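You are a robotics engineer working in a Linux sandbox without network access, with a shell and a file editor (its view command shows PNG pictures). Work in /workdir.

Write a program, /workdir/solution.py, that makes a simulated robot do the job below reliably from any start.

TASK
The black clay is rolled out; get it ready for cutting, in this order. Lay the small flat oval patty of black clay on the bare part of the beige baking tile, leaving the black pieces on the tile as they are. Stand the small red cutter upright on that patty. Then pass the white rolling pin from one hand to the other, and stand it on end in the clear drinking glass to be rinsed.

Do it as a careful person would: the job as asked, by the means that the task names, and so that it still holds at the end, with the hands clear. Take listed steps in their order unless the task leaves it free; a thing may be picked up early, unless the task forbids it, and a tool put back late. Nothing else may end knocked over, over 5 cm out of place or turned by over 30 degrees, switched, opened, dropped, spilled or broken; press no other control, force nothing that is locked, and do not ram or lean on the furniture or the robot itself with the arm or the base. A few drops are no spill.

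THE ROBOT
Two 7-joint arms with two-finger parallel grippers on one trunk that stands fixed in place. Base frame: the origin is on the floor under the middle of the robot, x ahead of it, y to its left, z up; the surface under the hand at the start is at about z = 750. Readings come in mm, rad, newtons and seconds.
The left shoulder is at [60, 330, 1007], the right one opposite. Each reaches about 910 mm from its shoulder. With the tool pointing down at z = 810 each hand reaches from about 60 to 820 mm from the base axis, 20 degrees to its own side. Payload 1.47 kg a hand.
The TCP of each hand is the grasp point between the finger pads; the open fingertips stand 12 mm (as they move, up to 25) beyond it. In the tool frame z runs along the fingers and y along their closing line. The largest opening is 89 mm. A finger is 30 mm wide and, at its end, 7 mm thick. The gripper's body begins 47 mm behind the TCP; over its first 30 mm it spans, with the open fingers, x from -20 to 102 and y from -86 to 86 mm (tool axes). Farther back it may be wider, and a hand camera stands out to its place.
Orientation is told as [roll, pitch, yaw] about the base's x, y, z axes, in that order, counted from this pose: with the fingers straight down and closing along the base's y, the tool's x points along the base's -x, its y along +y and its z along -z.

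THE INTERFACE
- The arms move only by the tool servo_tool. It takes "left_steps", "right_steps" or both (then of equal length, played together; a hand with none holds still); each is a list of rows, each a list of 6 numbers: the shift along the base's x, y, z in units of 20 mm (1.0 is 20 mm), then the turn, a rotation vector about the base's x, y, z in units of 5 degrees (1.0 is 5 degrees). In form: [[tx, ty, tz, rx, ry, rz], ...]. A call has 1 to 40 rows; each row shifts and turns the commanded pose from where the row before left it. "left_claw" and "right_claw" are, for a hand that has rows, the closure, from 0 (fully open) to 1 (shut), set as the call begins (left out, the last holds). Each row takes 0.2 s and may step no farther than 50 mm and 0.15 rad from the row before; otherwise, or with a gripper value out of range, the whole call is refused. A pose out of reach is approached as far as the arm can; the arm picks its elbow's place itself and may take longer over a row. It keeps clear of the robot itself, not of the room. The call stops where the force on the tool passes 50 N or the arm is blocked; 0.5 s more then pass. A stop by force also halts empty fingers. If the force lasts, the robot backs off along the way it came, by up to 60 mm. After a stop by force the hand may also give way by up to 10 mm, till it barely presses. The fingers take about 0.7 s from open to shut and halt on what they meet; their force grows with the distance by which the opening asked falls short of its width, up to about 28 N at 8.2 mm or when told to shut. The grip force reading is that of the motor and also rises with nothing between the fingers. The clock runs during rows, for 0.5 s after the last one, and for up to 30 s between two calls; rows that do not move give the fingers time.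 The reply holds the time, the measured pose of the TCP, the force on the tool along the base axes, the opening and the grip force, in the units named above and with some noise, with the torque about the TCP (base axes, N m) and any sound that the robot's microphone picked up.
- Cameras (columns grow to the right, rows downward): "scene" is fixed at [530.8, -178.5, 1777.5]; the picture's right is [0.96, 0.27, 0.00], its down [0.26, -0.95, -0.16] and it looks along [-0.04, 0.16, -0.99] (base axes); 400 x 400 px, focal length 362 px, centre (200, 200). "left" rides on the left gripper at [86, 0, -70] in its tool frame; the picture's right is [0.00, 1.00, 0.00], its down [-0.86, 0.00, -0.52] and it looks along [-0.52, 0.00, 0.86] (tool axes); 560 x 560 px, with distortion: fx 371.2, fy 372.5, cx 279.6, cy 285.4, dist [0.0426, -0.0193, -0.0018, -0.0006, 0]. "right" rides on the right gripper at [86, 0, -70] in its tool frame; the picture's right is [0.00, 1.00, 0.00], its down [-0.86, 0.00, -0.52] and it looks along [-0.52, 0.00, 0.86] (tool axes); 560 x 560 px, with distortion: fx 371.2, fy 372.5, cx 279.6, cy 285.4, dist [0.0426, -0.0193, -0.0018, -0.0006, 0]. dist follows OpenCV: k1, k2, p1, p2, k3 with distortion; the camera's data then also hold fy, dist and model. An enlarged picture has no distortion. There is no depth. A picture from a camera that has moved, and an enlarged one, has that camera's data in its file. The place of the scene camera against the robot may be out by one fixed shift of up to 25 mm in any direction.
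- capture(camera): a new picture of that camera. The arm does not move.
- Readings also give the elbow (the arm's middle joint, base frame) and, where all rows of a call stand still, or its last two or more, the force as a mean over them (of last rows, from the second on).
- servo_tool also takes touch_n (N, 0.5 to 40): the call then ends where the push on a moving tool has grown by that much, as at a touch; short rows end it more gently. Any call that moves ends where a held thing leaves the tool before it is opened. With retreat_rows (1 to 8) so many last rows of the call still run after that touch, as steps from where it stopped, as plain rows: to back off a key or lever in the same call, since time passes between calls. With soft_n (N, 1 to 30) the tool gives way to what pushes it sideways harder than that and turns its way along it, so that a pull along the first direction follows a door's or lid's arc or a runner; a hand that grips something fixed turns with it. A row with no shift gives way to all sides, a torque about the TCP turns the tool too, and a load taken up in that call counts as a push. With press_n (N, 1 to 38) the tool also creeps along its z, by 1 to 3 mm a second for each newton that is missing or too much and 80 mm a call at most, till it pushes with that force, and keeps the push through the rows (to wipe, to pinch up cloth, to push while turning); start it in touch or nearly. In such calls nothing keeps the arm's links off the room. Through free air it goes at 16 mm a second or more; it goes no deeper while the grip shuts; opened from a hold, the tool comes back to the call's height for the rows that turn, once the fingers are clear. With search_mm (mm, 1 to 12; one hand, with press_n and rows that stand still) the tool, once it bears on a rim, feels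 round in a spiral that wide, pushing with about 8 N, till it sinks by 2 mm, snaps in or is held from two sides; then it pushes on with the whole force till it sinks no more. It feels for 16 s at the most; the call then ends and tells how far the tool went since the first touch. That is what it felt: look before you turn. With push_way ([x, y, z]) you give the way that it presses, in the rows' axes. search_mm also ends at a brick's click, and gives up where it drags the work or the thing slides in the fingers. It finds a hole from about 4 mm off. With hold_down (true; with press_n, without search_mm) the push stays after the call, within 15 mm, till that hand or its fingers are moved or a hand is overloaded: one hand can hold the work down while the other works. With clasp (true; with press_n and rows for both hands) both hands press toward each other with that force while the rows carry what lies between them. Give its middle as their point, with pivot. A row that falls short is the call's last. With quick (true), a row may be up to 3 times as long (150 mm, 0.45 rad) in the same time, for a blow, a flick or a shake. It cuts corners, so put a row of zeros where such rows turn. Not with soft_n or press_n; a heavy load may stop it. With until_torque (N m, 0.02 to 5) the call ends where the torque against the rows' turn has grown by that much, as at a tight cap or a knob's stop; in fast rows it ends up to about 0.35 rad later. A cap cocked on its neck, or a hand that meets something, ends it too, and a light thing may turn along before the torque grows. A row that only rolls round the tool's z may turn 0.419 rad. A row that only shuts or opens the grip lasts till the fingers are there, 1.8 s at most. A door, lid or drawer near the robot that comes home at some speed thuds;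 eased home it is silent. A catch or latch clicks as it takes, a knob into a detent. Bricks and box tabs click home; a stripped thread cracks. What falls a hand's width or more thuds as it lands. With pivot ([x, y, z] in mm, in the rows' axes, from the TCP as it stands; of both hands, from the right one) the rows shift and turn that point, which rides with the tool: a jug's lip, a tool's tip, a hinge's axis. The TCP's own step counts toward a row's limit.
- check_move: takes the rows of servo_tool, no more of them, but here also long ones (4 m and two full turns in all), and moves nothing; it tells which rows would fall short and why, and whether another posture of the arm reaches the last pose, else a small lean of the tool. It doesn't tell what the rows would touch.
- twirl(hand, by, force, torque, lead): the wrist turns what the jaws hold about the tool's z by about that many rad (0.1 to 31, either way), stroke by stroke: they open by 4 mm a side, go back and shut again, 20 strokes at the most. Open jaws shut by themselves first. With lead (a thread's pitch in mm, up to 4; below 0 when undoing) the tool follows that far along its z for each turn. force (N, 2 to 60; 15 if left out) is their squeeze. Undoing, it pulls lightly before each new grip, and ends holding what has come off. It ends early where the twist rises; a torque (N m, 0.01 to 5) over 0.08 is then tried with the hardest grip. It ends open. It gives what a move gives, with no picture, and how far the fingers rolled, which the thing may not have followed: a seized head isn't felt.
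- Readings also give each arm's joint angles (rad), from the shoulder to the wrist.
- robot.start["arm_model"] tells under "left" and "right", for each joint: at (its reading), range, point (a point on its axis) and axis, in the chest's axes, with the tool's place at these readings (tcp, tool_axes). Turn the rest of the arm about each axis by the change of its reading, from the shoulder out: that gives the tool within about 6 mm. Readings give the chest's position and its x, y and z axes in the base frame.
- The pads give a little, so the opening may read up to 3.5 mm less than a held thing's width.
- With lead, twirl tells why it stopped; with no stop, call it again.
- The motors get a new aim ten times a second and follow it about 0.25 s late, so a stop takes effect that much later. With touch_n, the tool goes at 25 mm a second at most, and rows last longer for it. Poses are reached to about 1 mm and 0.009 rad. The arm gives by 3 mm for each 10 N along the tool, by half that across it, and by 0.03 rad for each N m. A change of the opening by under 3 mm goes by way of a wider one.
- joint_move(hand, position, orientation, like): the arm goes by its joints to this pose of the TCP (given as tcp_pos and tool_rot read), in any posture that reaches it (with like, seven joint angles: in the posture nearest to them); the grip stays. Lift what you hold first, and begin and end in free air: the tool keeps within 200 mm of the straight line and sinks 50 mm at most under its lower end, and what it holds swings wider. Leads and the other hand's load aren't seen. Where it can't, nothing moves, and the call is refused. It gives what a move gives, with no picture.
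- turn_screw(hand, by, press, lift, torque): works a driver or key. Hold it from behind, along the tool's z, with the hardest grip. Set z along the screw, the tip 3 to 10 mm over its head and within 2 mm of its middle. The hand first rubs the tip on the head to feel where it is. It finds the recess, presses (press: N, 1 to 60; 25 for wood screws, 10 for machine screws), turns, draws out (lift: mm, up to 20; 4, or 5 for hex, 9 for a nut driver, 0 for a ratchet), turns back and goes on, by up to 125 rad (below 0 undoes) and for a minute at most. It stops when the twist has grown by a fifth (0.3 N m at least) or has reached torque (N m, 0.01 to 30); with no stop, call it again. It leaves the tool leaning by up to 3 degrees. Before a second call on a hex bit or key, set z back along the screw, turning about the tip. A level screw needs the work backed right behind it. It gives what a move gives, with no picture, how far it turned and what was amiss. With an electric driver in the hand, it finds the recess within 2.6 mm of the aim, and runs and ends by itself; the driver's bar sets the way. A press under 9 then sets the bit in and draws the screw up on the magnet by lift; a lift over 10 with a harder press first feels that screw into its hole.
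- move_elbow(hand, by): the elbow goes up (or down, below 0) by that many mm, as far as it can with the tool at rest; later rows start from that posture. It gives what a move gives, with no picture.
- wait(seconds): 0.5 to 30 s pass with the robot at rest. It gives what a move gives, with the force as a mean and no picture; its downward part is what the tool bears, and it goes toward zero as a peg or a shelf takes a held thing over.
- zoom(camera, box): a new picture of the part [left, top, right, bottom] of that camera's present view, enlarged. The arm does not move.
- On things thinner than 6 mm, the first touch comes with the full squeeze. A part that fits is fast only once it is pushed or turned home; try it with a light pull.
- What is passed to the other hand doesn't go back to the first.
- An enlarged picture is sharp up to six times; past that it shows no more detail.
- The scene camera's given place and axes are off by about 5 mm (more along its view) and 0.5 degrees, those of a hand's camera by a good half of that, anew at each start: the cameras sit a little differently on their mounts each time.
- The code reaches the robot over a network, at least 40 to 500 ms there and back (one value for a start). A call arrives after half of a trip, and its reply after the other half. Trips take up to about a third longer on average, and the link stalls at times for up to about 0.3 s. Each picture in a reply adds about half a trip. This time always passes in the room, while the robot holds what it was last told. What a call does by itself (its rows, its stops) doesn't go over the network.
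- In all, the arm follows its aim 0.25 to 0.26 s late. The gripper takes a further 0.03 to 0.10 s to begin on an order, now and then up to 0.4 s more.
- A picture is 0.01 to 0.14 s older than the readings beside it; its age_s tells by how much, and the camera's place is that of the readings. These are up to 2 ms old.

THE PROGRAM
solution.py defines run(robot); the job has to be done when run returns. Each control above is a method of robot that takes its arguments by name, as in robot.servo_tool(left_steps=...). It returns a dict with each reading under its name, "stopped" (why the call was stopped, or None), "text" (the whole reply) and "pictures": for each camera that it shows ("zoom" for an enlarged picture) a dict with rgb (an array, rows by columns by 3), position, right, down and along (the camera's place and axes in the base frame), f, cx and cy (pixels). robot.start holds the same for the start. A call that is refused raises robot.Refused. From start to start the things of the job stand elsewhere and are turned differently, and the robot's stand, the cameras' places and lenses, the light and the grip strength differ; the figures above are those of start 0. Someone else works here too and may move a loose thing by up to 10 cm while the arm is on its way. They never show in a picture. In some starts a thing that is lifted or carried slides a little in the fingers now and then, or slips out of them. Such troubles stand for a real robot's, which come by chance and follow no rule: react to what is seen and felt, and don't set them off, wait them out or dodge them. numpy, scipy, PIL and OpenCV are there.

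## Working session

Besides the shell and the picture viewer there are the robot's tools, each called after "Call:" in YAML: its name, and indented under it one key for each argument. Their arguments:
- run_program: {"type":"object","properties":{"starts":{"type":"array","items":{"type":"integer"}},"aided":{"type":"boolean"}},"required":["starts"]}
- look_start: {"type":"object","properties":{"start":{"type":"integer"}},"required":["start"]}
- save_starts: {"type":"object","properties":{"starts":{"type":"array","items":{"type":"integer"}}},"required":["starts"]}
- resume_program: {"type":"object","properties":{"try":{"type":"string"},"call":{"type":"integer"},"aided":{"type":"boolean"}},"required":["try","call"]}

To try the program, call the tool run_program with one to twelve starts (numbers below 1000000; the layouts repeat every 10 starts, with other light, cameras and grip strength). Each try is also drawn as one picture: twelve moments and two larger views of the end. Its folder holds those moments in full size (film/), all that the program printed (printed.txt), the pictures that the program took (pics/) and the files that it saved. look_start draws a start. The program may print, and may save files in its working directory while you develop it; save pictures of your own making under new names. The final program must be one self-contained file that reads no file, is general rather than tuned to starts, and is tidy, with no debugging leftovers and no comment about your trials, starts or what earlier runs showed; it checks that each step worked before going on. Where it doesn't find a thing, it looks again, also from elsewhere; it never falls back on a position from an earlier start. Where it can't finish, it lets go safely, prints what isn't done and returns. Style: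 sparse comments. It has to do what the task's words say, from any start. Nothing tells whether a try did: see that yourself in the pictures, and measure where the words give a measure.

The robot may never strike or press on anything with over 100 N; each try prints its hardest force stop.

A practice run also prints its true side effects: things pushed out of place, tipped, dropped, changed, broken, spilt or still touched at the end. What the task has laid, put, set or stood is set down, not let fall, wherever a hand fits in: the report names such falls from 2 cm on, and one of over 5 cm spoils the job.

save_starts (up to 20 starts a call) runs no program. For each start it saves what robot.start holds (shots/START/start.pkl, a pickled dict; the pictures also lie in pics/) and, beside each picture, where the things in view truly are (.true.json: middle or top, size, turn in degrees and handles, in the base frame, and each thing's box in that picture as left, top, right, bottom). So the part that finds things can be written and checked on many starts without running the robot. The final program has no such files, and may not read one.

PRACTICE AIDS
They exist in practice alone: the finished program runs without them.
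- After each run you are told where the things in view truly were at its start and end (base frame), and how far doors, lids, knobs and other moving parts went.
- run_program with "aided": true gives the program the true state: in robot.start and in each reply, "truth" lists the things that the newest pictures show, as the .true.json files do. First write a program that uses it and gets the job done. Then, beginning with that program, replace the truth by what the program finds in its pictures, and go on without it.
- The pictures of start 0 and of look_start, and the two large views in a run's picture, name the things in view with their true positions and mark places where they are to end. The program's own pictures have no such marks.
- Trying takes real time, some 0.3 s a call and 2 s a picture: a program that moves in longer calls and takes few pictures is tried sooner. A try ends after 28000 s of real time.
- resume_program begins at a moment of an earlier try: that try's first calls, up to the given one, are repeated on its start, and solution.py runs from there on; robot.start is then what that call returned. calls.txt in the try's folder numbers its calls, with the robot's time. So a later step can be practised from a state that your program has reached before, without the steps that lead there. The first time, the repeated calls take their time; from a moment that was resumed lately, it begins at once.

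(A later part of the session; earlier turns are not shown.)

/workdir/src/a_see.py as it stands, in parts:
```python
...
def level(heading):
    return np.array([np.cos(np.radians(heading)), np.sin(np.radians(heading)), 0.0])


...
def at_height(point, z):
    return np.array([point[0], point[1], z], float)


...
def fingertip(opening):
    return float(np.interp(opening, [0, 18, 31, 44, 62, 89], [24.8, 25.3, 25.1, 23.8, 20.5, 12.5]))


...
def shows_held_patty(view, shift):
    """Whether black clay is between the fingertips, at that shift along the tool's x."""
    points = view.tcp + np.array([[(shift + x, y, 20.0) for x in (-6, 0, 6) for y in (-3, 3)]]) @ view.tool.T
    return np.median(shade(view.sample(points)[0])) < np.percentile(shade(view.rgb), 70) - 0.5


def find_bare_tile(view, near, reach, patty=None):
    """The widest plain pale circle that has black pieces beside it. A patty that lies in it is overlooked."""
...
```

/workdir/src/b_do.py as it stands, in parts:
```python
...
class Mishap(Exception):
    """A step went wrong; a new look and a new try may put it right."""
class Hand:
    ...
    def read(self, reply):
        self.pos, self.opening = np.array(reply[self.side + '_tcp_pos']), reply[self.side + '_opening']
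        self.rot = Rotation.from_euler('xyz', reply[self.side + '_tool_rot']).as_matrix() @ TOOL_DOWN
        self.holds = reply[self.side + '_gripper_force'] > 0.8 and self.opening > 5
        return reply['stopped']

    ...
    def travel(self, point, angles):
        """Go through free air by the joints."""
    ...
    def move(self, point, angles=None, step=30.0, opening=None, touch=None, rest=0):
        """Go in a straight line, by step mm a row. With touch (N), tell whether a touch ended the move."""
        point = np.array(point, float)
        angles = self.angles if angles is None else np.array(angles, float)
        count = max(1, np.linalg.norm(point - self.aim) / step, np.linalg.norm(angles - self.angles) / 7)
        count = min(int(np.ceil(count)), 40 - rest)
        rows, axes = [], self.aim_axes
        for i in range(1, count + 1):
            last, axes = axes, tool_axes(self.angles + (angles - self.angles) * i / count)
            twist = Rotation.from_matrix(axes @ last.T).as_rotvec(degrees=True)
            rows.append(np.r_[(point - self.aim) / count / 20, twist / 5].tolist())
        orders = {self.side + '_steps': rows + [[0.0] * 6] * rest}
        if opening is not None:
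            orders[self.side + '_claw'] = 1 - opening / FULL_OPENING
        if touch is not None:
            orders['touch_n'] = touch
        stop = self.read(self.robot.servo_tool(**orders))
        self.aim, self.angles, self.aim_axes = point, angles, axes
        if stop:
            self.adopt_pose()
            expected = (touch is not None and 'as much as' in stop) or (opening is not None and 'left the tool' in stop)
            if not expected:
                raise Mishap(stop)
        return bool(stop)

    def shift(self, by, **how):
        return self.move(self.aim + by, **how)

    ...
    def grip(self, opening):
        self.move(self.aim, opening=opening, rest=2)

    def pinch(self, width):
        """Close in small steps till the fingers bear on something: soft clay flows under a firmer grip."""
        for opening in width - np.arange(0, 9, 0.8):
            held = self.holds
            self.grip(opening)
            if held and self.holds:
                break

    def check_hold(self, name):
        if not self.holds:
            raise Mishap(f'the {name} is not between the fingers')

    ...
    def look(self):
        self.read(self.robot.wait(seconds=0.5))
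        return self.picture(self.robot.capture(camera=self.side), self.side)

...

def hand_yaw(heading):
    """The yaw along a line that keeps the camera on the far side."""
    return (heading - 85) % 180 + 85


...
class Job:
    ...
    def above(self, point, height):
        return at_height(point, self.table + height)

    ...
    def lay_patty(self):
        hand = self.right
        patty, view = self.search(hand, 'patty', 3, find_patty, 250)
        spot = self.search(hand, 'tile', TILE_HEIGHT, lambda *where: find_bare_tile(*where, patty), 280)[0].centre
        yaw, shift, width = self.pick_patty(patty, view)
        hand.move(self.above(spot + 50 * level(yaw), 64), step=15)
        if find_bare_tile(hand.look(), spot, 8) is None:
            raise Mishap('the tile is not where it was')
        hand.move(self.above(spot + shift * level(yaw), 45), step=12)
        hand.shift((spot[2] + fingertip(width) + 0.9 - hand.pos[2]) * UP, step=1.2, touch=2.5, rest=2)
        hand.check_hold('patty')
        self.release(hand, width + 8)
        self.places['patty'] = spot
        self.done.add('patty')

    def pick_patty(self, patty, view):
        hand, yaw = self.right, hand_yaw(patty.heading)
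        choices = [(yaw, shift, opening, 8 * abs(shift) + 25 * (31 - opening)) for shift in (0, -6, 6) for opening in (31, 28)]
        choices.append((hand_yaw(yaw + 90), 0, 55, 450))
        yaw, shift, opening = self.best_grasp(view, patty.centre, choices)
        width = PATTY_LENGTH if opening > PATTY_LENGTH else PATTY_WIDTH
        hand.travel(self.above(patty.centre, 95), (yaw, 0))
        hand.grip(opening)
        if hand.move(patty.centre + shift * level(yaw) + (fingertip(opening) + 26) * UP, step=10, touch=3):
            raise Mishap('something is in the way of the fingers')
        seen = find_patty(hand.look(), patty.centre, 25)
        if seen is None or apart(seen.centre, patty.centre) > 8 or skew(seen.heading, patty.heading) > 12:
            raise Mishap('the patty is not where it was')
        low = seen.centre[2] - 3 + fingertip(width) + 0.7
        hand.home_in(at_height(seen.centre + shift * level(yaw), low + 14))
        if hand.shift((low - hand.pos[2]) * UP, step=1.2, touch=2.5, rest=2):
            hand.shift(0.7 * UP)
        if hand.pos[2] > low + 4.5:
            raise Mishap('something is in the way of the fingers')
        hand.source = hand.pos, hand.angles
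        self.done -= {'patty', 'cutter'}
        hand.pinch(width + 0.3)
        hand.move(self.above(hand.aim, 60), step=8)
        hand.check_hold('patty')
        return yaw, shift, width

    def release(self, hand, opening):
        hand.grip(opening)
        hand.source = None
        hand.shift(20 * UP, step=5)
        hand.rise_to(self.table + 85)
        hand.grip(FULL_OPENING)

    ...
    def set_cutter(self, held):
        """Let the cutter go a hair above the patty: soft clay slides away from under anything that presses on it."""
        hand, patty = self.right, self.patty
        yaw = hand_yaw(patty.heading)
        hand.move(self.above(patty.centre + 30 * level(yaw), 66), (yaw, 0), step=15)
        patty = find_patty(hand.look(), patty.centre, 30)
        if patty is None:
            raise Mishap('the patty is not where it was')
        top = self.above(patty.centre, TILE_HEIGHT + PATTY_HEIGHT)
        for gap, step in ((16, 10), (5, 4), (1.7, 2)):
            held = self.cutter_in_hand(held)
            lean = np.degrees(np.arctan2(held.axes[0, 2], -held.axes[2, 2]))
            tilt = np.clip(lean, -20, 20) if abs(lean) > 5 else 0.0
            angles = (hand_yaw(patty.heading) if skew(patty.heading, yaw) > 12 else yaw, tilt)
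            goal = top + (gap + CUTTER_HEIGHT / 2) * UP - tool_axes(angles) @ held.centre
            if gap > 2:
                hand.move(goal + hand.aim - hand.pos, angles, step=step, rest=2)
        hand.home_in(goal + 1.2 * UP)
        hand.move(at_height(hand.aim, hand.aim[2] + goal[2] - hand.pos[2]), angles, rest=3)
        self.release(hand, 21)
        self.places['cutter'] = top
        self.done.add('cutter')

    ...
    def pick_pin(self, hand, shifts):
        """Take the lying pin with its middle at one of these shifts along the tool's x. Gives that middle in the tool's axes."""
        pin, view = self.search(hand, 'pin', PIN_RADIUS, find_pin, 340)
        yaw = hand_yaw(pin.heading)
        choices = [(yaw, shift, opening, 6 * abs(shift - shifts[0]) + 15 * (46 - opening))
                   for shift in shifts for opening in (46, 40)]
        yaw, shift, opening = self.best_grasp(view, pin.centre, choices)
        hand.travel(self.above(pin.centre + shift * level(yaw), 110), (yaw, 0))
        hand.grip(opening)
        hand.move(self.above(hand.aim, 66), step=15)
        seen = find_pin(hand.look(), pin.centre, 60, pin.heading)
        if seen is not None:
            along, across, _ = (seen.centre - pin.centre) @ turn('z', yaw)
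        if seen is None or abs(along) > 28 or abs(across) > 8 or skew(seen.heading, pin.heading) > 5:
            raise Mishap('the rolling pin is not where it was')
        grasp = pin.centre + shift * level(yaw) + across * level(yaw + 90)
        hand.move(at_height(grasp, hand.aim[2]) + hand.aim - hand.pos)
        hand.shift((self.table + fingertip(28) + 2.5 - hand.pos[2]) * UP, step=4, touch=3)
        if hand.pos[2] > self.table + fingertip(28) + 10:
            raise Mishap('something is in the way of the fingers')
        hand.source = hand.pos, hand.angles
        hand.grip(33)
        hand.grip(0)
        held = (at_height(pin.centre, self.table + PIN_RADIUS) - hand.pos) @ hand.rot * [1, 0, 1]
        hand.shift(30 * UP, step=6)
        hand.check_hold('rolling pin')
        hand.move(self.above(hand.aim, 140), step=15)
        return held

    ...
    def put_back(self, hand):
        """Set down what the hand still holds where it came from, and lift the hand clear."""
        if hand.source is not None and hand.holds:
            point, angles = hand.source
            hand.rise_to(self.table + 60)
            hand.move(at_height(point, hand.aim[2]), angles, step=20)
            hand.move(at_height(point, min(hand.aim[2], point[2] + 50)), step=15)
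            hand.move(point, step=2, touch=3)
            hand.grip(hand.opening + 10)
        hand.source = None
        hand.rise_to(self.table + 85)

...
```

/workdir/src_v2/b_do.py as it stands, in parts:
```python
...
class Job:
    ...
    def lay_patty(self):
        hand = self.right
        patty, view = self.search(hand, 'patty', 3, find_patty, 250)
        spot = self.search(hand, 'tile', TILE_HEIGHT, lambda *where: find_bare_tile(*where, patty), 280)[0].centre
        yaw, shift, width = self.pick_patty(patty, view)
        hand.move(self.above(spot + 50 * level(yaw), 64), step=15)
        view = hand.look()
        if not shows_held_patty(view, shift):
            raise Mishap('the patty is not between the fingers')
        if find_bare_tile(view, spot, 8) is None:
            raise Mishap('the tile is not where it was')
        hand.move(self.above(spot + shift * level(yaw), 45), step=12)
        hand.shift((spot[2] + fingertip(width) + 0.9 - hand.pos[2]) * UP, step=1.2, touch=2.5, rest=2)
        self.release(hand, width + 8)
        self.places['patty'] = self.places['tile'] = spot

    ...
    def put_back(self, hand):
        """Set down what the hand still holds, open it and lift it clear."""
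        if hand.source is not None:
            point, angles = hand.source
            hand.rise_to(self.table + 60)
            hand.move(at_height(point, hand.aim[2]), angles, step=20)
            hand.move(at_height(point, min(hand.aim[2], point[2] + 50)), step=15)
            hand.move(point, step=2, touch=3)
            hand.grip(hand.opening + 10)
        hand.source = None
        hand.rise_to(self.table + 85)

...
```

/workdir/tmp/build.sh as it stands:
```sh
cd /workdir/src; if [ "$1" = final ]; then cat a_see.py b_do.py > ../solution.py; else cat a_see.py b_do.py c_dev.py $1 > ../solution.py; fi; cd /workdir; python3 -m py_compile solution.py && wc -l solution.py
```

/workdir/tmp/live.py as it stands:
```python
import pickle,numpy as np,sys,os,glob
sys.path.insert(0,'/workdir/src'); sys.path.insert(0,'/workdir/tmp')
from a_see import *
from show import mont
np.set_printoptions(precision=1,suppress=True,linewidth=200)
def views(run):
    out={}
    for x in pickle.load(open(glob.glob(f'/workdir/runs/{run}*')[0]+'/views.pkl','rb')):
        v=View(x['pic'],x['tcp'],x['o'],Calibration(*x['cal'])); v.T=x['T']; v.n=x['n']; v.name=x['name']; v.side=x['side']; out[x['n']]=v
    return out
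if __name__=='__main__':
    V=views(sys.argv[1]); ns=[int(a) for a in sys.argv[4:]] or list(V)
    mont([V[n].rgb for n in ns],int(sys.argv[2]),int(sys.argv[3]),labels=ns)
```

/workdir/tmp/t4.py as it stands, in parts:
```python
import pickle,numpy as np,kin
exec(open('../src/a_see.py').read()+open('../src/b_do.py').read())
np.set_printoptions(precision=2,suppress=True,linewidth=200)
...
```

View /workdir/tmp/a.png

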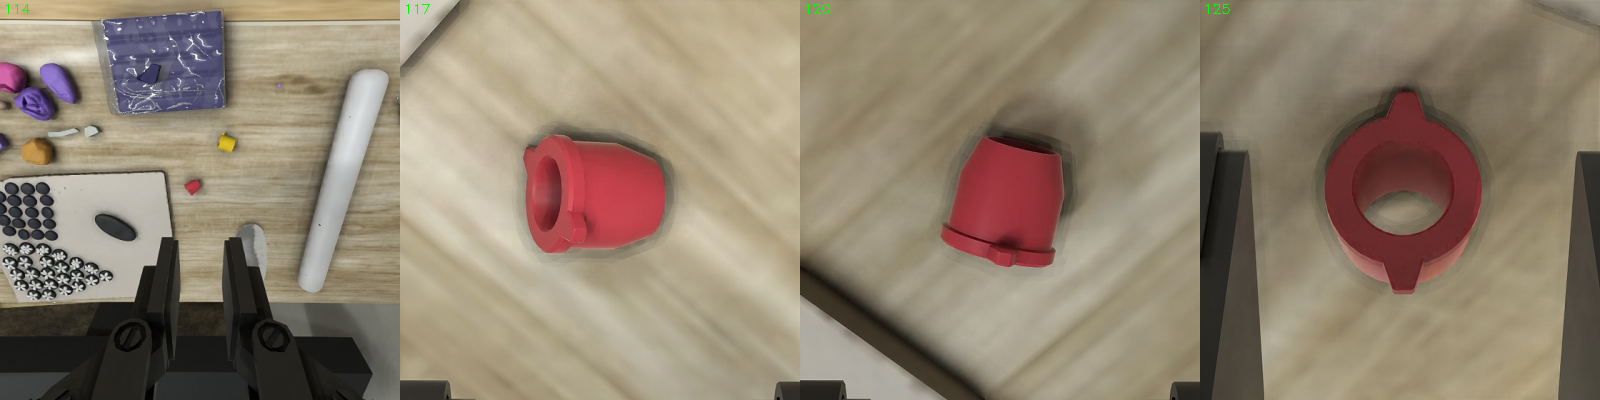

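```bash
cd /workdir && python3 - <<'E'
p='src/b_do.py'; s=open(p).read()
def rep(a,b,n=1):
    global s
    assert s.count(a)==n,(a,s.count(a))
    s=s.replace(a,b)
rep("""        self.holds = reply[self.side + '_gripper_force'] > 0.8 and self.opening > 5
""","""        self.squeeze = reply[self.side + '_gripper_force']
        self.holds = self.squeeze > 1.2 and self.opening > 5
""")
rep("""            expected = (touch is not None and 'as much as' in stop) or (opening is not None and 'left the tool' in stop)
            if not expected:
                raise Mishap(stop)
""","""            if 'left the tool' in stop and opening is None:
                self.source = None
                raise Mishap(stop)
            if 'left the tool' not in stop and (touch is None or 'as much as' not in stop):
                raise Mishap(stop)
""")
rep("""        \"\"\"Close in small steps till the fingers bear on something: soft clay flows under a firmer grip.\"\"\"
        for opening in width - np.arange(0, 9, 0.8):
            held = self.holds
            self.grip(opening)
            if held and self.holds:
                break

    def check_hold(self, name):
        if not self.holds:
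""","""        \"\"\"Soft clay flows under a firm grip: close just past its width, and further only if nothing bears.\"\"\"
        self.grip(width - 2.2)
        while not self.holds and self.opening > width - 7:
            self.grip(self.opening - 3.2)
        if not self.holds:
            raise Mishap('the fingers close on nothing')

    def check_hold(self, name, seen=False):
        if not (self.holds or seen):
            self.source = None
""")
rep("""        self.squeeze = reply[self.side + '_gripper_force']
        self.holds = self.squeeze > 1.2 and self.opening > 5
""","""        self.holds = reply[self.side + '_gripper_force'] > 1.2 and self.opening > 5
""")
rep("""        if find_bare_tile(hand.look(), spot, 8) is None:
""","""        view = hand.look()
        hand.check_hold('patty', shows_held_patty(view, shift))
        if find_bare_tile(view, spot, 8) is None:
""")
rep("""        hand.check_hold('patty')
        self.release(hand, width + 8)""","""        self.release(hand, width + 8)""")
rep("""        hand.pinch(width + 0.3)
        hand.move(self.above(hand.aim, 60), step=8)
        hand.check_hold('patty')
""","""        hand.pinch(width)
        hand.move(self.above(hand.aim, 60), step=8)
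""")
rep("fingertip(width) + 0.7\n","fingertip(width) + 0.8\n")
rep("if hand.source is not None and hand.holds:","if hand.source is not None:")
rep("""            hand.move(at_height(point, hand.aim[2]), angles, step=20)
""","""            hand.swivel(angles[0])
            hand.move(at_height(point, hand.aim[2]), angles, step=20)
""")
rep("""    def shift(self, by, **how):""","""    def swivel(self, yaw):
        \"\"\"Make a wide turn of the downward hand with its wrist alone, which keeps the elbow in.\"\"\"
        if abs(yaw - self.angles[0]) > 40 and abs(self.angles[1]) < 25:
            self.travel(self.aim, (yaw, self.angles[1]))

    def shift(self, by, **how):""")
rep("""        hand.move(self.above(patty.centre + 30 * level(yaw), 66), (yaw, 0), step=15)
""","""        hand.swivel(yaw)
        hand.move(self.above(patty.centre + 30 * level(yaw), 66), (yaw, 0), step=15)
""")
rep('''def hand_yaw(heading):
    """The yaw along a line that keeps the camera on the far side."""
    return (heading - 85) % 180 + 85''','''def hand_yaw(heading, least=85):
    """The yaw along a line that keeps the camera on the far side."""
    return (heading - least) % 180 + least''')
rep("yaw = hand_yaw(pin.heading)","yaw = hand_yaw(pin.heading, 55 if hand is self.right else 110)")
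open(p,'w').write(s)
E
sh tmp/build.sh; cat tmp/summ.py
```

```text
1170 solution.py
import sys,glob,re
from live import *
for d in sorted(glob.glob(f'/workdir/runs/{sys.argv[1]}_*'),key=lambda d:int(d.split('start')[1])):
    log=open(d+'/log.txt').read().split('\n')
    V=views(d.split('/')[-1]+'/..//'+d.split('/')[-1]) if 0 else None
    X=pickle.load(open(d+'/views.pkl','rb')); T=X[-1]['T']; cal=X[0]['cal']
    out=d.split('/')[-1]+' z%.1f'%cal[1]
    if T:
        p,c,r=(T.get(k,{}) for k in ('black clay patty','red dot cutter','rolling pin'))
        out+=' cut-pat %s tilt %s pin t%s z%s'%(np.subtract(c['centre'],p['centre']),c['tilt'],r['tilt'],r['centre'][2])
    g=lambda name:[l.split(name)[1].strip() for l in log if l.startswith('  * '+name)]
    out+=' | last cutter '+' '.join(g('find_cutter ')[-1].split()[-3:]) if g('find_cutter ') else ''
    out+=' | tops '+' '.join(x.split()[-1].strip(')') for x in g('find_pin_top'))
    ev=[l for l in log if re.match(r'\d+ (servo|joint) r',l)]
    out+=' | elbow %d'%min(int(re.search(r' e(-?\d+)',l).group(1)) for l in ev)
    print(out)
    for i,l in enumerate(log):
        if l.startswith('  !') or 'REFUSED' in l or 'left the' in l or 'blocked' in l: print('     ',i,l[:170])
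```

Call:
run_program:
  starts: [40,41,42,43,44,45,46,47,48,49]
  aided: true

```text
start 40: the program ran to its end; ended at 246 s after 169 calls; force stops 0; side effects: none; picture: runs/024_start40/film.png
truly, at the start (base frame, mm): black clay patty middle [396.0, -257.0, 753.0]; baking tile top [437.0, -145.0, 756.0], turned -90.0 degrees; red dot cutter middle [524.0, -243.0, 756.0], turned -90.0 degrees; rolling pin middle [480.0, -320.0, 764.0], turned -90.0 degrees; rinse glass middle [690.0, 120.0, 797.0], turned -179.0 degrees; oval steel scraper middle [395.0, -301.0, 752.0], turned 8.0 degrees; daisy charm middle [371.0, -129.0, 758.0], turned -90.0 degrees; yellow dot cutter middle [531.0, -266.0, 756.0], turned -105.0 degrees; two-flower charm middle [382.0, -114.0, 758.0], turned -150.0 degrees; daisy charm middle [364.0, -112.0, 758.0], turned -90.0 degrees; two-flower charm middle [390.0, -98.0, 758.0], turned -60.0 degrees; baking tile middle [414.0, -111.0, 753.0], turned -90.0 degrees; daisy charm middle [372.0, -95.0, 758.0], turned -90.0 degrees; daisy charm middle [355.0, -94.0, 758.0], turned -90.0 degrees; daisy charm middle [391.0, -23.0, 758.0], turned -90.0 degrees; daisy charm middle [374.0, -26.0, 758.0], turned -90.0 degrees
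truly, at the end (base frame, mm): black clay patty middle [440.0, -150.0, 759.0]; baking tile top [437.0, -145.0, 756.0], turned -90.0 degrees; red dot cutter middle [440.0, -151.0, 769.0], turned 10.0 degrees; rolling pin middle [692.0, 124.0, 876.0], turned -101.0 degrees; rinse glass middle [690.0, 120.0, 797.0], turned -179.0 degrees; dark purple clay offcut middle [586.0, -203.0, 775.0]; yellow dot cutter middle [531.0, -266.0, 756.0], turned -105.0 degrees; wrapped purple clay block middle [592.0, -211.0, 760.0], turned -86.0 degrees; oval steel scraper middle [395.0, -301.0, 752.0], turned 8.0 degrees; white clay offcut middle [540.0, -142.0, 754.0]; daisy charm middle [371.0, -129.0, 758.0], turned -90.0 degrees; baking tile middle [414.0, -111.0, 753.0], turned -90.0 degrees; two-flower charm middle [382.0, -114.0, 758.0], turned -150.0 degrees; plain black clay disc middle [470.0, -84.0, 758.0]; plain black clay disc middle [484.0, -84.0, 758.0]; white clay strip middle [537.0, -113.0, 752.0]
truly, parts that move: clay scale tare button slides from 0 (shut) to 2 (open) mm: -0 at the start, -0 to -0 on the way, -0 at the end
Done.

start 41: the program ran to its end; ended at 243 s after 165 calls; force stops 0; side effects: none; picture: runs/024_start41/film.png
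truly, at the start (base frame, mm): black clay patty middle [496.0, -257.0, 753.0]; baking tile top [537.0, -145.0, 756.0], turned -90.0 degrees; red dot cutter middle [624.0, -243.0, 756.0], turned -90.0 degrees; rolling pin middle [581.0, -344.0, 764.0], turned 1.0 degrees; rinse glass middle [770.0, 130.0, 796.0], turned -90.0 degrees; daisy charm middle [441.0, -37.0, 758.0], turned -90.0 degrees; daisy charm middle [456.0, -25.0, 758.0], turned -90.0 degrees; daisy charm middle [474.0, -26.0, 758.0], turned -90.0 degrees; daisy charm middle [457.0, -44.0, 758.0], turned -90.0 degrees; daisy charm middle [442.0, -55.0, 758.0], turned -90.0 degrees; oval steel scraper middle [495.0, -301.0, 752.0], turned 8.0 degrees; daisy charm middle [491.0, -23.0, 758.0], turned -90.0 degrees; daisy charm middle [475.0, -44.0, 758.0], turned -90.0 degrees; daisy charm middle [458.0, -61.0, 758.0], turned -90.0 degrees; daisy charm middle [492.0, -40.0, 758.0], turned -90.0 degrees; daisy charm middle [449.0, -77.0, 758.0], turned -90.0 degrees
truly, at the end (base frame, mm): black clay patty middle [539.0, -150.0, 759.0]; baking tile top [537.0, -145.0, 756.0], turned -90.0 degrees; red dot cutter middle [538.0, -151.0, 769.0], turned 10.0 degrees; rolling pin middle [769.0, 129.0, 874.0], turned 97.0 degrees; rinse glass middle [770.0, 130.0, 796.0], turned -90.0 degrees; oval steel scraper middle [495.0, -301.0, 752.0], turned 8.0 degrees; daisy charm middle [471.0, -129.0, 758.0], turned -90.0 degrees; two-flower charm middle [482.0, -114.0, 758.0], turned -150.0 degrees; daisy charm middle [464.0, -112.0, 758.0], turned -90.0 degrees; two-flower charm middle [490.0, -98.0, 758.0], turned -60.0 degrees; daisy charm middle [472.0, -95.0, 758.0], turned -90.0 degrees; daisy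 charm middle [455.0, -94.0, 758.0], turned -90.0 degrees; baking tile middle [514.0, -111.0, 753.0], turned -90.0 degrees; daisy charm middle [484.0, -80.0, 758.0], turned -90.0 degrees; daisy charm middle [467.0, -78.0, 758.0], turned -90.0 degrees; two-flower charm middle [501.0, -81.0, 758.0], turned -100.0 degrees
truly, parts that move: clay scale tare button slides from 0 (shut) to 2 (open) mm: -0 at the start, -0 to -0 on the way, -0 at the end; pliers handle turns from 0 (shut) to 14 (open) degrees: -0 at the start, -0 to -0 on the way, -0 at the end
Done.

start 42: the program ran to its end; ended at 238 s after 170 calls; force stops 0; side effects: none; picture: runs/024_start42/film.png
truly, at the start (base frame, mm): black clay patty middle [396.0, -257.0, 753.0]; baking tile top [437.0, -145.0, 756.0], turned -90.0 degrees; red dot cutter middle [524.0, -243.0, 756.0], turned -90.0 degrees; rolling pin middle [480.0, -320.0, 764.0], turned -90.0 degrees; rinse glass middle [707.0, 321.0, 796.0], turned 5.0 degrees; oval steel scraper middle [395.0, -301.0, 752.0], turned 8.0 degrees; daisy charm middle [356.0, -26.0, 758.0], turned -90.0 degrees; daisy charm middle [341.0, -37.0, 758.0], turned -90.0 degrees; daisy charm middle [374.0, -26.0, 758.0], turned -90.0 degrees; daisy charm middle [357.0, -44.0, 758.0], turned -90.0 degrees; daisy charm middle [342.0, -55.0, 758.0], turned -90.0 degrees; daisy charm middle [391.0, -23.0, 758.0], turned -90.0 degrees; daisy charm middle [375.0, -44.0, 758.0], turned -90.0 degrees; daisy charm middle [358.0, -61.0, 758.0], turned -90.0 degrees; daisy charm middle [392.0, -40.0, 758.0], turned -90.0 degrees; daisy charm middle [375.0, -61.0, 758.0], turned -90.0 degrees
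truly, at the end (base frame, mm): black clay patty middle [441.0, -150.0, 759.0]; baking tile top [437.0, -145.0, 756.0], turned -90.0 degrees; red dot cutter middle [441.0, -150.0, 769.0], turned 11.0 degrees; rolling pin middle [707.0, 320.0, 874.0], turned 123.0 degrees; rinse glass middle [707.0, 321.0, 796.0], turned 5.0 degrees; dark purple clay offcut middle [586.0, -203.0, 775.0]; yellow dot cutter middle [531.0, -266.0, 756.0], turned -105.0 degrees; wrapped purple clay block middle [592.0, -211.0, 760.0], turned -86.0 degrees; oval steel scraper middle [395.0, -301.0, 752.0], turned 8.0 degrees; white clay offcut middle [540.0, -142.0, 754.0]; daisy charm middle [371.0, -129.0, 758.0], turned -90.0 degrees; baking tile middle [414.0, -111.0, 753.0], turned -90.0 degrees; two-flower charm middle [382.0, -114.0, 758.0], turned -150.0 degrees; plain black clay disc middle [470.0, -84.0, 758.0]; plain black clay disc middle [484.0, -84.0, 758.0]; white clay strip middle [537.0, -113.0, 752.0]
truly, parts that move: clay scale tare button slides from 0 (shut) to 2 (open) mm: -0 at the start, -0 to -0 on the way, -0 at the end
Done.

start 43: the program ran to its end; ended at 234 s after 166 calls; force stops 0; side effects: none; picture: runs/024_start43/film.png
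truly, at the start (base frame, mm): black clay patty middle [446.0, -207.0, 753.0]; baking tile top [487.0, -95.0, 756.0], turned -90.0 degrees; red dot cutter middle [574.0, -193.0, 756.0], turned -90.0 degrees; rolling pin middle [476.0, -316.0, 764.0], turned 176.0 degrees; rinse glass middle [720.0, 180.0, 796.0], turned -90.0 degrees; oval steel scraper middle [445.0, -251.0, 752.0], turned 8.0 degrees; daisy charm middle [421.0, -79.0, 758.0], turned -90.0 degrees; daisy charm middle [414.0, -62.0, 758.0], turned -90.0 degrees; two-flower charm middle [432.0, -64.0, 758.0], turned -150.0 degrees; daisy charm middle [405.0, -44.0, 758.0], turned -90.0 degrees; daisy charm middle [422.0, -45.0, 758.0], turned -90.0 degrees; two-flower charm middle [440.0, -48.0, 758.0], turned -60.0 degrees; daisy charm middle [399.0, -27.0, 758.0], turned -90.0 degrees; daisy charm middle [417.0, -28.0, 758.0], turned -90.0 degrees; daisy charm middle [434.0, -30.0, 758.0], turned -90.0 degrees; daisy charm middle [391.0, 13.0, 758.0], turned -90.0 degrees
truly, at the end (base frame, mm): black clay patty middle [490.0, -100.0, 759.0]; baking tile top [487.0, -95.0, 756.0], turned -90.0 degrees; red dot cutter middle [489.0, -99.0, 769.0], turned 11.0 degrees; rolling pin middle [719.0, 179.0, 874.0], turned 39.0 degrees; rinse glass middle [720.0, 180.0, 796.0], turned -90.0 degrees; oval steel scraper middle [445.0, -251.0, 752.0], turned 8.0 degrees; yellow dot cutter middle [581.0, -216.0, 756.0], turned -105.0 degrees; dark purple clay offcut middle [636.0, -153.0, 775.0]; daisy charm middle [421.0, -79.0, 758.0], turned -90.0 degrees; two-flower charm middle [432.0, -64.0, 758.0], turned -150.0 degrees; daisy charm middle [414.0, -62.0, 758.0], turned -90.0 degrees; baking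 tile middle [464.0, -61.0, 753.0], turned -90.0 degrees; wrapped purple clay block middle [642.0, -161.0, 760.0], turned -86.0 degrees; two-flower charm middle [440.0, -48.0, 758.0], turned -60.0 degrees; white clay offcut middle [590.0, -92.0, 754.0]; daisy charm middle [422.0, -45.0, 758.0], turned -90.0 degrees
truly, parts that move: clay scale tare button slides from 0 (shut) to 2 (open) mm: -0 at the start, -0 to -0 on the way, -0 at the end; pliers handle turns from 0 (shut) to 14 (open) degrees: -0 at the start, -0 to -0 on the way, -0 at the end
Done.

start 44: the program ran to its end; ended at 241 s after 166 calls; force stops 0; side effects: none; picture: runs/024_start44/film.png
truly, at the start (base frame, mm): black clay patty middle [396.0, -207.0, 753.0]; baking tile top [437.0, -95.0, 756.0], turned -90.0 degrees; red dot cutter middle [524.0, -193.0, 756.0], turned -90.0 degrees; rolling pin middle [475.0, -324.0, 764.0], turned -2.0 degrees; rinse glass middle [670.0, 180.0, 796.0], turned -90.0 degrees; ball stylus middle [520.0, -403.0, 755.0], turned 41.0 degrees; needle tool middle [556.0, -404.0, 754.0], turned 25.0 degrees; orange ring cutter middle [562.0, -386.0, 755.0], turned -90.0 degrees; oval steel scraper middle [395.0, -251.0, 752.0], turned 8.0 degrees; chain-nose pliers middle [586.0, -440.0, 756.0], turned -90.0 degrees; plain black clay disc middle [456.0, 30.0, 758.0]; plain black clay disc middle [461.0, 16.0, 758.0]; plain black clay disc middle [447.0, 16.0, 758.0]; plain black clay disc middle [474.0, 12.0, 758.0]; plain black clay disc middle [456.0, 1.0, 758.0]; plain black clay disc middle [470.0, -2.0, 758.0]
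truly, at the end (base frame, mm): black clay patty middle [440.0, -99.0, 759.0]; baking tile top [437.0, -95.0, 756.0], turned -90.0 degrees; red dot cutter middle [439.0, -98.0, 769.0], turned 10.0 degrees; rolling pin middle [670.0, 182.0, 874.0], turned -54.0 degrees; rinse glass middle [670.0, 180.0, 796.0], turned -90.0 degrees; yellow dot cutter middle [531.0, -216.0, 756.0], turned -105.0 degrees; dark purple clay offcut middle [586.0, -153.0, 775.0]; oval steel scraper middle [395.0, -251.0, 752.0], turned 8.0 degrees; lilac clay crumb middle [578.0, -260.0, 751.0], turned -90.0 degrees; wrapped purple clay block middle [592.0, -161.0, 760.0], turned -86.0 degrees; white clay offcut middle [540.0, -91.0, 754.0]; daisy charm middle [371.0, -79.0, 758.0], turned -90.0 degrees; resin brush middle [645.0, -270.0, 755.0], turned 88.0 degrees; orange ring cutter middle [562.0, -386.0, 755.0], turned -90.0 degrees; ball stylus middle [520.0, -403.0, 755.0], turned 41.0 degrees; baking tile middle [414.0, -61.0, 753.0], turned -90.0 degrees
truly, parts that move: clay scale tare button slides from 0 (shut) to 2 (open) mm: -0 at the start, -0 to -0 on the way, -0 at the end; UV lamp start key slides from 0 (shut) to 2 (open) mm: -0 at the start, -0 to -0 on the way, -0 at the end; pliers handle turns from 0 (shut) to 14 (open) degrees: -0 at the start, -0 to -0 on the way, -0 at the end
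Done.

start 45: the program ran to its end; ended at 244 s after 170 calls; force stops 0; side effects: none; picture: runs/024_start45/film.png
truly, at the start (base frame, mm): black clay patty middle [496.0, -207.0, 753.0]; baking tile top [537.0, -95.0, 756.0], turned -90.0 degrees; red dot cutter middle [624.0, -193.0, 756.0], turned -90.0 degrees; rolling pin middle [513.0, -306.0, 764.0], turned 178.0 degrees; rinse glass middle [770.0, 180.0, 796.0], turned -90.0 degrees; daisy charm middle [441.0, 13.0, 758.0], turned -90.0 degrees; daisy charm middle [456.0, 24.0, 758.0], turned -90.0 degrees; daisy charm middle [442.0, -5.0, 758.0], turned -90.0 degrees; daisy charm middle [457.0, 6.0, 758.0], turned -90.0 degrees; daisy charm middle [474.0, 24.0, 758.0], turned -90.0 degrees; daisy charm middle [458.0, -11.0, 758.0], turned -90.0 degrees; daisy charm middle [475.0, 6.0, 758.0], turned -90.0 degrees; daisy charm middle [491.0, 27.0, 758.0], turned -90.0 degrees; daisy charm middle [449.0, -27.0, 758.0], turned -90.0 degrees; daisy charm middle [475.0, -12.0, 758.0], turned -90.0 degrees; daisy charm middle [492.0, 10.0, 758.0], turned -90.0 degrees
truly, at the end (base frame, mm): black clay patty middle [541.0, -101.0, 760.0]; baking tile top [537.0, -95.0, 756.0], turned -90.0 degrees; red dot cutter middle [540.0, -101.0, 770.0], turned 18.0 degrees; rolling pin middle [770.0, 180.0, 874.0], turned -169.0 degrees; rinse glass middle [770.0, 180.0, 796.0], turned -90.0 degrees; oval steel scraper middle [495.0, -251.0, 752.0], turned 8.0 degrees; daisy charm middle [471.0, -79.0, 758.0], turned -90.0 degrees; yellow dot cutter middle [631.0, -216.0, 756.0], turned -105.0 degrees; two-flower charm middle [482.0, -64.0, 758.0], turned -150.0 degrees;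 daisy charm middle [464.0, -62.0, 758.0], turned -90.0 degrees; two-flower charm middle [490.0, -48.0, 758.0], turned -60.0 degrees; baking tile middle [514.0, -61.0, 753.0], turned -90.0 degrees; daisy charm middle [472.0, -45.0, 758.0], turned -90.0 degrees; daisy charm middle [455.0, -44.0, 758.0], turned -90.0 degrees; daisy charm middle [484.0, -30.0, 758.0], turned -90.0 degrees; two-flower charm middle [501.0, -31.0, 758.0], turned -100.0 degrees
truly, parts that move: clay scale tare button slides from 0 (shut) to 2 (open) mm: -0 at the start, -0 to -0 on the way, -0 at the end; pliers handle turns from 0 (shut) to 14 (open) degrees: -0 at the start, -0 to -0 on the way, -0 at the end
Done.

start 46: the program ran to its end; ended at 308 s after 166 calls; force stops 0; side effects: none; picture: runs/024_start46/film.png
truly, at the start (base frame, mm): black clay patty middle [396.0, -207.0, 753.0]; baking tile top [437.0, -95.0, 756.0], turned -90.0 degrees; red dot cutter middle [524.0, -193.0, 756.0], turned -90.0 degrees; rolling pin middle [430.0, -307.0, 764.0], turned -5.0 degrees; rinse glass middle [704.0, 373.0, 796.0], turned 178.0 degrees; daisy charm middle [391.0, 27.0, 758.0], turned -90.0 degrees; daisy charm middle [374.0, 24.0, 758.0], turned -90.0 degrees; daisy charm middle [356.0, 24.0, 758.0], turned -90.0 degrees; two-flower charm middle [409.0, 21.0, 758.0], turned -160.0 degrees; daisy charm middle [392.0, 10.0, 758.0], turned -90.0 degrees; daisy charm middle [375.0, 6.0, 758.0], turned -90.0 degrees; daisy charm middle [341.0, 13.0, 758.0], turned -90.0 degrees; daisy charm middle [357.0, 6.0, 758.0], turned -90.0 degrees; plain black clay disc middle [433.0, 15.0, 758.0]; two-flower charm middle [411.0, 2.0, 758.0], turned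 -80.0 degrees; plain black clay disc middle [456.0, 29.0, 758.0]
truly, at the end (base frame, mm): black clay patty middle [439.0, -99.0, 759.0]; baking tile top [437.0, -95.0, 756.0], turned -90.0 degrees; red dot cutter middle [439.0, -98.0, 769.0], turned 10.0 degrees; rolling pin middle [705.0, 373.0, 874.0], turned -54.0 degrees; rinse glass middle [704.0, 373.0, 796.0], turned 178.0 degrees; yellow dot cutter middle [531.0, -216.0, 756.0], turned -105.0 degrees; dark purple clay offcut middle [586.0, -153.0, 775.0]; oval steel scraper middle [395.0, -251.0, 752.0], turned 8.0 degrees; lilac clay crumb middle [578.0, -260.0, 751.0], turned -90.0 degrees; wrapped purple clay block middle [592.0, -161.0, 760.0], turned -86.0 degrees; white clay offcut middle [540.0, -92.0, 754.0]; daisy charm middle [371.0, -79.0, 758.0], turned -90.0 degrees; resin brush middle [645.0, -270.0, 755.0], turned 88.0 degrees; orange ring cutter middle [562.0, -386.0, 755.0], turned -90.0 degrees; baking tile middle [414.0, -61.0, 753.0], turned -90.0 degrees; ball stylus middle [520.0, -403.0, 755.0], turned 41.0 degrees
truly, parts that move: clay scale tare button slides from 0 (shut) to 2 (open) mm: -0 at the start, -0 to -0 on the way, -0 at the end; UV lamp start key slides from 0 (shut) to 2 (open) mm: -0 at the start, -0 to -0 on the way, -0 at the end; pliers handle turns from 0 (shut) to 14 (open) degrees: -0 at the start, -0 to -0 on the way, -0 at the end
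Done.

start 47: the program ran to its end; ended at 265 s after 170 calls; force stops 0; side effects: none; picture: runs/024_start47/film.png
truly, at the start (base frame, mm): black clay patty middle [496.0, -257.0, 753.0]; baking tile top [537.0, -145.0, 756.0], turned -90.0 degrees; red dot cutter middle [624.0, -243.0, 756.0], turned -90.0 degrees; rolling pin middle [580.0, -320.0, 764.0], turned -90.0 degrees; rinse glass middle [808.0, 326.0, 796.0], turned -10.0 degrees; daisy charm middle [456.0, -26.0, 758.0], turned -90.0 degrees; daisy charm middle [441.0, -37.0, 758.0], turned -90.0 degrees; daisy charm middle [474.0, -26.0, 758.0], turned -90.0 degrees; daisy charm middle [457.0, -44.0, 758.0], turned -90.0 degrees; daisy charm middle [442.0, -55.0, 758.0], turned -90.0 degrees; daisy charm middle [491.0, -23.0, 758.0], turned -90.0 degrees; daisy charm middle [475.0, -44.0, 758.0], turned -90.0 degrees; daisy charm middle [458.0, -61.0, 758.0], turned -90.0 degrees; daisy charm middle [492.0, -40.0, 758.0], turned -90.0 degrees; two-flower charm middle [509.0, -29.0, 758.0], turned -160.0 degrees; daisy charm middle [475.0, -62.0, 758.0], turned -90.0 degrees
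truly, at the end (base frame, mm): black clay patty middle [542.0, -149.0, 759.0]; baking tile top [537.0, -145.0, 756.0], turned -90.0 degrees; red dot cutter middle [542.0, -148.0, 769.0], turned 9.0 degrees; rolling pin middle [810.0, 325.0, 874.0], turned 16.0 degrees; rinse glass middle [808.0, 326.0, 796.0], turned -10.0 degrees; oval steel scraper middle [495.0, -301.0, 752.0], turned 8.0 degrees; daisy charm middle [471.0, -129.0, 758.0], turned -90.0 degrees; two-flower charm middle [482.0, -114.0, 758.0], turned -150.0 degrees; daisy charm middle [464.0, -112.0, 758.0], turned -90.0 degrees; two-flower charm middle [490.0, -98.0, 758.0], turned -60.0 degrees; daisy charm middle [472.0, -95.0, 758.0], turned -90.0 degrees; daisy charm middle [455.0, -94.0, 758.0], turned -90.0 degrees; baking tile middle [514.0, -111.0, 753.0], turned -90.0 degrees; daisy charm middle [484.0, -80.0, 758.0], turned -90.0 degrees; daisy charm middle [467.0, -78.0, 758.0], turned -90.0 degrees; two-flower charm middle [501.0, -81.0, 758.0], turned -100.0 degrees
truly, parts that move: clay scale tare button slides from 0 (shut) to 2 (open) mm: -0 at the start, -0 to -0 on the way, -0 at the end
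Done.

start 48: the program ran to its end; ended at 230 s after 163 calls; force stops 0; side effects: none; picture: runs/024_start48/film.png
truly, at the start (base frame, mm): black clay patty middle [446.0, -257.0, 753.0]; baking tile top [487.0, -145.0, 756.0], turned -90.0 degrees; red dot cutter middle [574.0, -243.0, 756.0], turned -90.0 degrees; rolling pin middle [468.0, -343.0, 764.0], turned -180.0 degrees; rinse glass middle [720.0, 130.0, 796.0], turned -90.0 degrees; oval steel scraper middle [445.0, -301.0, 752.0], turned 8.0 degrees; ball stylus middle [570.0, -453.0, 755.0], turned 41.0 degrees; needle tool middle [606.0, -455.0, 754.0], turned 25.0 degrees; orange ring cutter middle [612.0, -436.0, 755.0], turned -90.0 degrees; chain-nose pliers middle [636.0, -490.0, 756.0], turned -90.0 degrees; yellow dot cutter middle [581.0, -266.0, 756.0], turned -105.0 degrees; daisy charm middle [391.0, -37.0, 758.0], turned -90.0 degrees; daisy charm middle [406.0, -26.0, 758.0], turned -90.0 degrees; daisy charm middle [392.0, -55.0, 758.0], turned -90.0 degrees; pliers handle middle [634.0, -522.0, 756.0], turned to -0.0 degrees (shut 0.0, open 14.0); daisy charm middle [407.0, -44.0, 758.0], turned -90.0 degrees
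truly, at the end (base frame, mm): black clay patty middle [489.0, -150.0, 759.0]; baking tile top [487.0, -145.0, 756.0], turned -90.0 degrees; red dot cutter middle [489.0, -150.0, 769.0], turned 10.0 degrees; rolling pin middle [719.0, 131.0, 874.0], turned 149.0 degrees; rinse glass middle [720.0, 130.0, 796.0], turned -90.0 degrees; oval steel scraper middle [445.0, -301.0, 752.0], turned 8.0 degrees; daisy charm middle [421.0, -129.0, 758.0], turned -90.0 degrees; yellow dot cutter middle [581.0, -266.0, 756.0], turned -105.0 degrees; two-flower charm middle [432.0, -114.0, 758.0], turned -150.0 degrees; daisy charm middle [414.0, -112.0, 758.0], turned -90.0 degrees; baking tile middle [464.0, -111.0, 753.0], turned -90.0 degrees; two-flower charm middle [440.0, -98.0, 758.0], turned -60.0 degrees; dark purple clay offcut middle [636.0, -203.0, 775.0]; daisy charm middle [422.0, -95.0, 758.0], turned -90.0 degrees; two-flower charm middle [451.0, -81.0, 758.0], turned -100.0 degrees; daisy charm middle [405.0, -94.0, 758.0], turned -90.0 degrees
truly, parts that move: pliers handle turns from 0 (shut) to 14 (open) degrees: -0 at the start, -0 to -0 on the way, -0 at the end; clay scale tare button slides from 0 (shut) to 2 (open) mm: -0 at the start, -0 to -0 on the way, -0 at the end
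Done.

start 49: the program ran to its end; ended at 238 s after 167 calls; force stops 0; side effects: none; picture: runs/024_start49/film.png
truly, at the start (base frame, mm): black clay patty middle [496.0, -257.0, 753.0]; baking tile top [537.0, -145.0, 756.0], turned -90.0 degrees; red dot cutter middle [624.0, -243.0, 756.0], turned -90.0 degrees; rolling pin middle [580.0, -320.0, 764.0], turned -90.0 degrees; rinse glass middle [771.0, 119.0, 797.0], turned 178.0 degrees; oval steel scraper middle [495.0, -301.0, 752.0], turned 8.0 degrees; daisy charm middle [456.0, -25.0, 758.0], turned -90.0 degrees; daisy charm middle [441.0, -37.0, 758.0], turned -90.0 degrees; daisy charm middle [474.0, -26.0, 758.0], turned -90.0 degrees; daisy charm middle [457.0, -44.0, 758.0], turned -90.0 degrees; daisy charm middle [442.0, -55.0, 758.0], turned -90.0 degrees; daisy charm middle [491.0, -23.0, 758.0], turned -90.0 degrees; daisy charm middle [475.0, -44.0, 758.0], turned -90.0 degrees; daisy charm middle [458.0, -61.0, 758.0], turned -90.0 degrees; daisy charm middle [492.0, -40.0, 758.0], turned -90.0 degrees; daisy charm middle [475.0, -61.0, 758.0], turned -90.0 degrees
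truly, at the end (base frame, mm): black clay patty middle [541.0, -148.0, 759.0]; baking tile top [537.0, -145.0, 756.0], turned -90.0 degrees; red dot cutter middle [541.0, -148.0, 769.0], turned 10.0 degrees; rolling pin middle [768.0, 124.0, 876.0], turned -81.0 degrees; rinse glass middle [771.0, 118.0, 797.0], turned 178.0 degrees; oval steel scraper middle [495.0, -301.0, 752.0], turned 8.0 degrees; daisy charm middle [471.0, -129.0, 758.0], turned -90.0 degrees; two-flower charm middle [482.0, -114.0, 758.0], turned -150.0 degrees; daisy charm middle [464.0, -112.0, 758.0], turned -90.0 degrees; two-flower charm middle [490.0, -98.0, 758.0], turned -60.0 degrees; daisy charm middle [472.0, -95.0, 758.0], turned -90.0 degrees; daisy charm middle [455.0, -94.0, 758.0], turned -90.0 degrees; baking tile middle [514.0, -111.0, 753.0], turned -90.0 degrees; daisy charm middle [484.0, -80.0, 758.0], turned -90.0 degrees; daisy charm middle [467.0, -78.0, 758.0], turned -90.0 degrees; two-flower charm middle [501.0, -81.0, 758.0], turned -100.0 degrees
truly, parts that move: clay scale tare button slides from 0 (shut) to 2 (open) mm: -0 at the start, -0 to -0 on the way, -0 at the end
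Done.
```

```bash
cd /workdir/tmp && python3 summ.py 024; cat slides.py | head -30; cp -r ../src ../src_v3; sh build.sh final >/dev/null; cp ../solution.py ../final_v3.py
```

```text
024_start40 z750.1 cut-pat [ 0. -1. 10.] tilt 1 pin t88 z876.0 | last cutter t4 e171 m0.19 | tops 0.74 0.73 | elbow -332
024_start41 z750.2 cut-pat [-1. -1. 10.] tilt 4 pin t90 z874.0 | last cutter t5 e171 m0.17 | tops 0.63 0.67 | elbow -335
024_start42 z750.5 cut-pat [ 0.  0. 10.] tilt 1 pin t90 z874.0 | last cutter t3 e172 m0.14 | tops 0.76 0.73 | elbow -333
024_start43 z750.0 cut-pat [-1.  1. 10.] tilt 1 pin t90 z874.0 | last cutter t3 e173 m0.23 | tops 0.68 0.73 | elbow -330
024_start44 z749.8 cut-pat [-1.  1. 10.] tilt 2 pin t90 z874.0 | last cutter t4 e171 m0.18 | tops 0.71 0.74 | elbow -333
024_start45 z750.0 cut-pat [-1.  0. 10.] tilt 1 pin t90 z874.0 | last cutter t2 e180 m0.14 | tops 0.67 0.72 | elbow -332
      63 45 servo r [ 495.4 -207.1  775.4] o24.7 f0.1 e-314 stopped in row 3 (right hand): the held thing left the tool; the commanded pose is now the
024_start46 z750.0 cut-pat [ 0.  1. 10.] tilt 1 pin t90 z874.0 | last cutter t2 e172 m0.18 | tops 0.64 0.61 | elbow -330
024_start47 z749.9 cut-pat [ 0.  1. 10.] tilt 1 pin t90 z874.0 | last cutter t1 e171 m0.15 | tops 0.70 0.70 | elbow -334
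024_start48 z749.9 cut-pat [ 0.  0. 10.] tilt 1 pin t90 z874.0 | last cutter t2 e172 m0.16 | tops 0.58 0.58 | elbow -335
024_start49 z749.6 cut-pat [ 0.  0. 10.] tilt 0 pin t88 z876.0 | last cutter t3 e172 m0.20 | tops 0.71 0.72 | elbow -332
import sys,glob
from live import *
for d in sorted(glob.glob(f'/workdir/runs/{sys.argv[1]}_*'),key=lambda d:int(d.split('start')[1])):
    V=views(d.split('/')[-1]) if 0 else None
    X=pickle.load(open(d+'/views.pkl','rb')); out=[]; first={}
    for x in X:
        v=View(x['pic'],x['tcp'],x['o'],Calibration(*x['cal']))
        for name,t in x['T'].items():
            c=np.array(t['centre']); first.setdefault(name,c)
            loc=(c-v.tcp)@v.tool
            if name!='rinse glass' and x['o']<30 and abs(loc[1])<4 and np.linalg.norm(loc)<(30 if name!='rolling pin' else 120) and c[2]>772:
                out.append('%s%s'%(name.split()[-1][0:2],np.round(loc[[0,2]]).astype(int)))
    print(d[-7:],' '.join(out))
```

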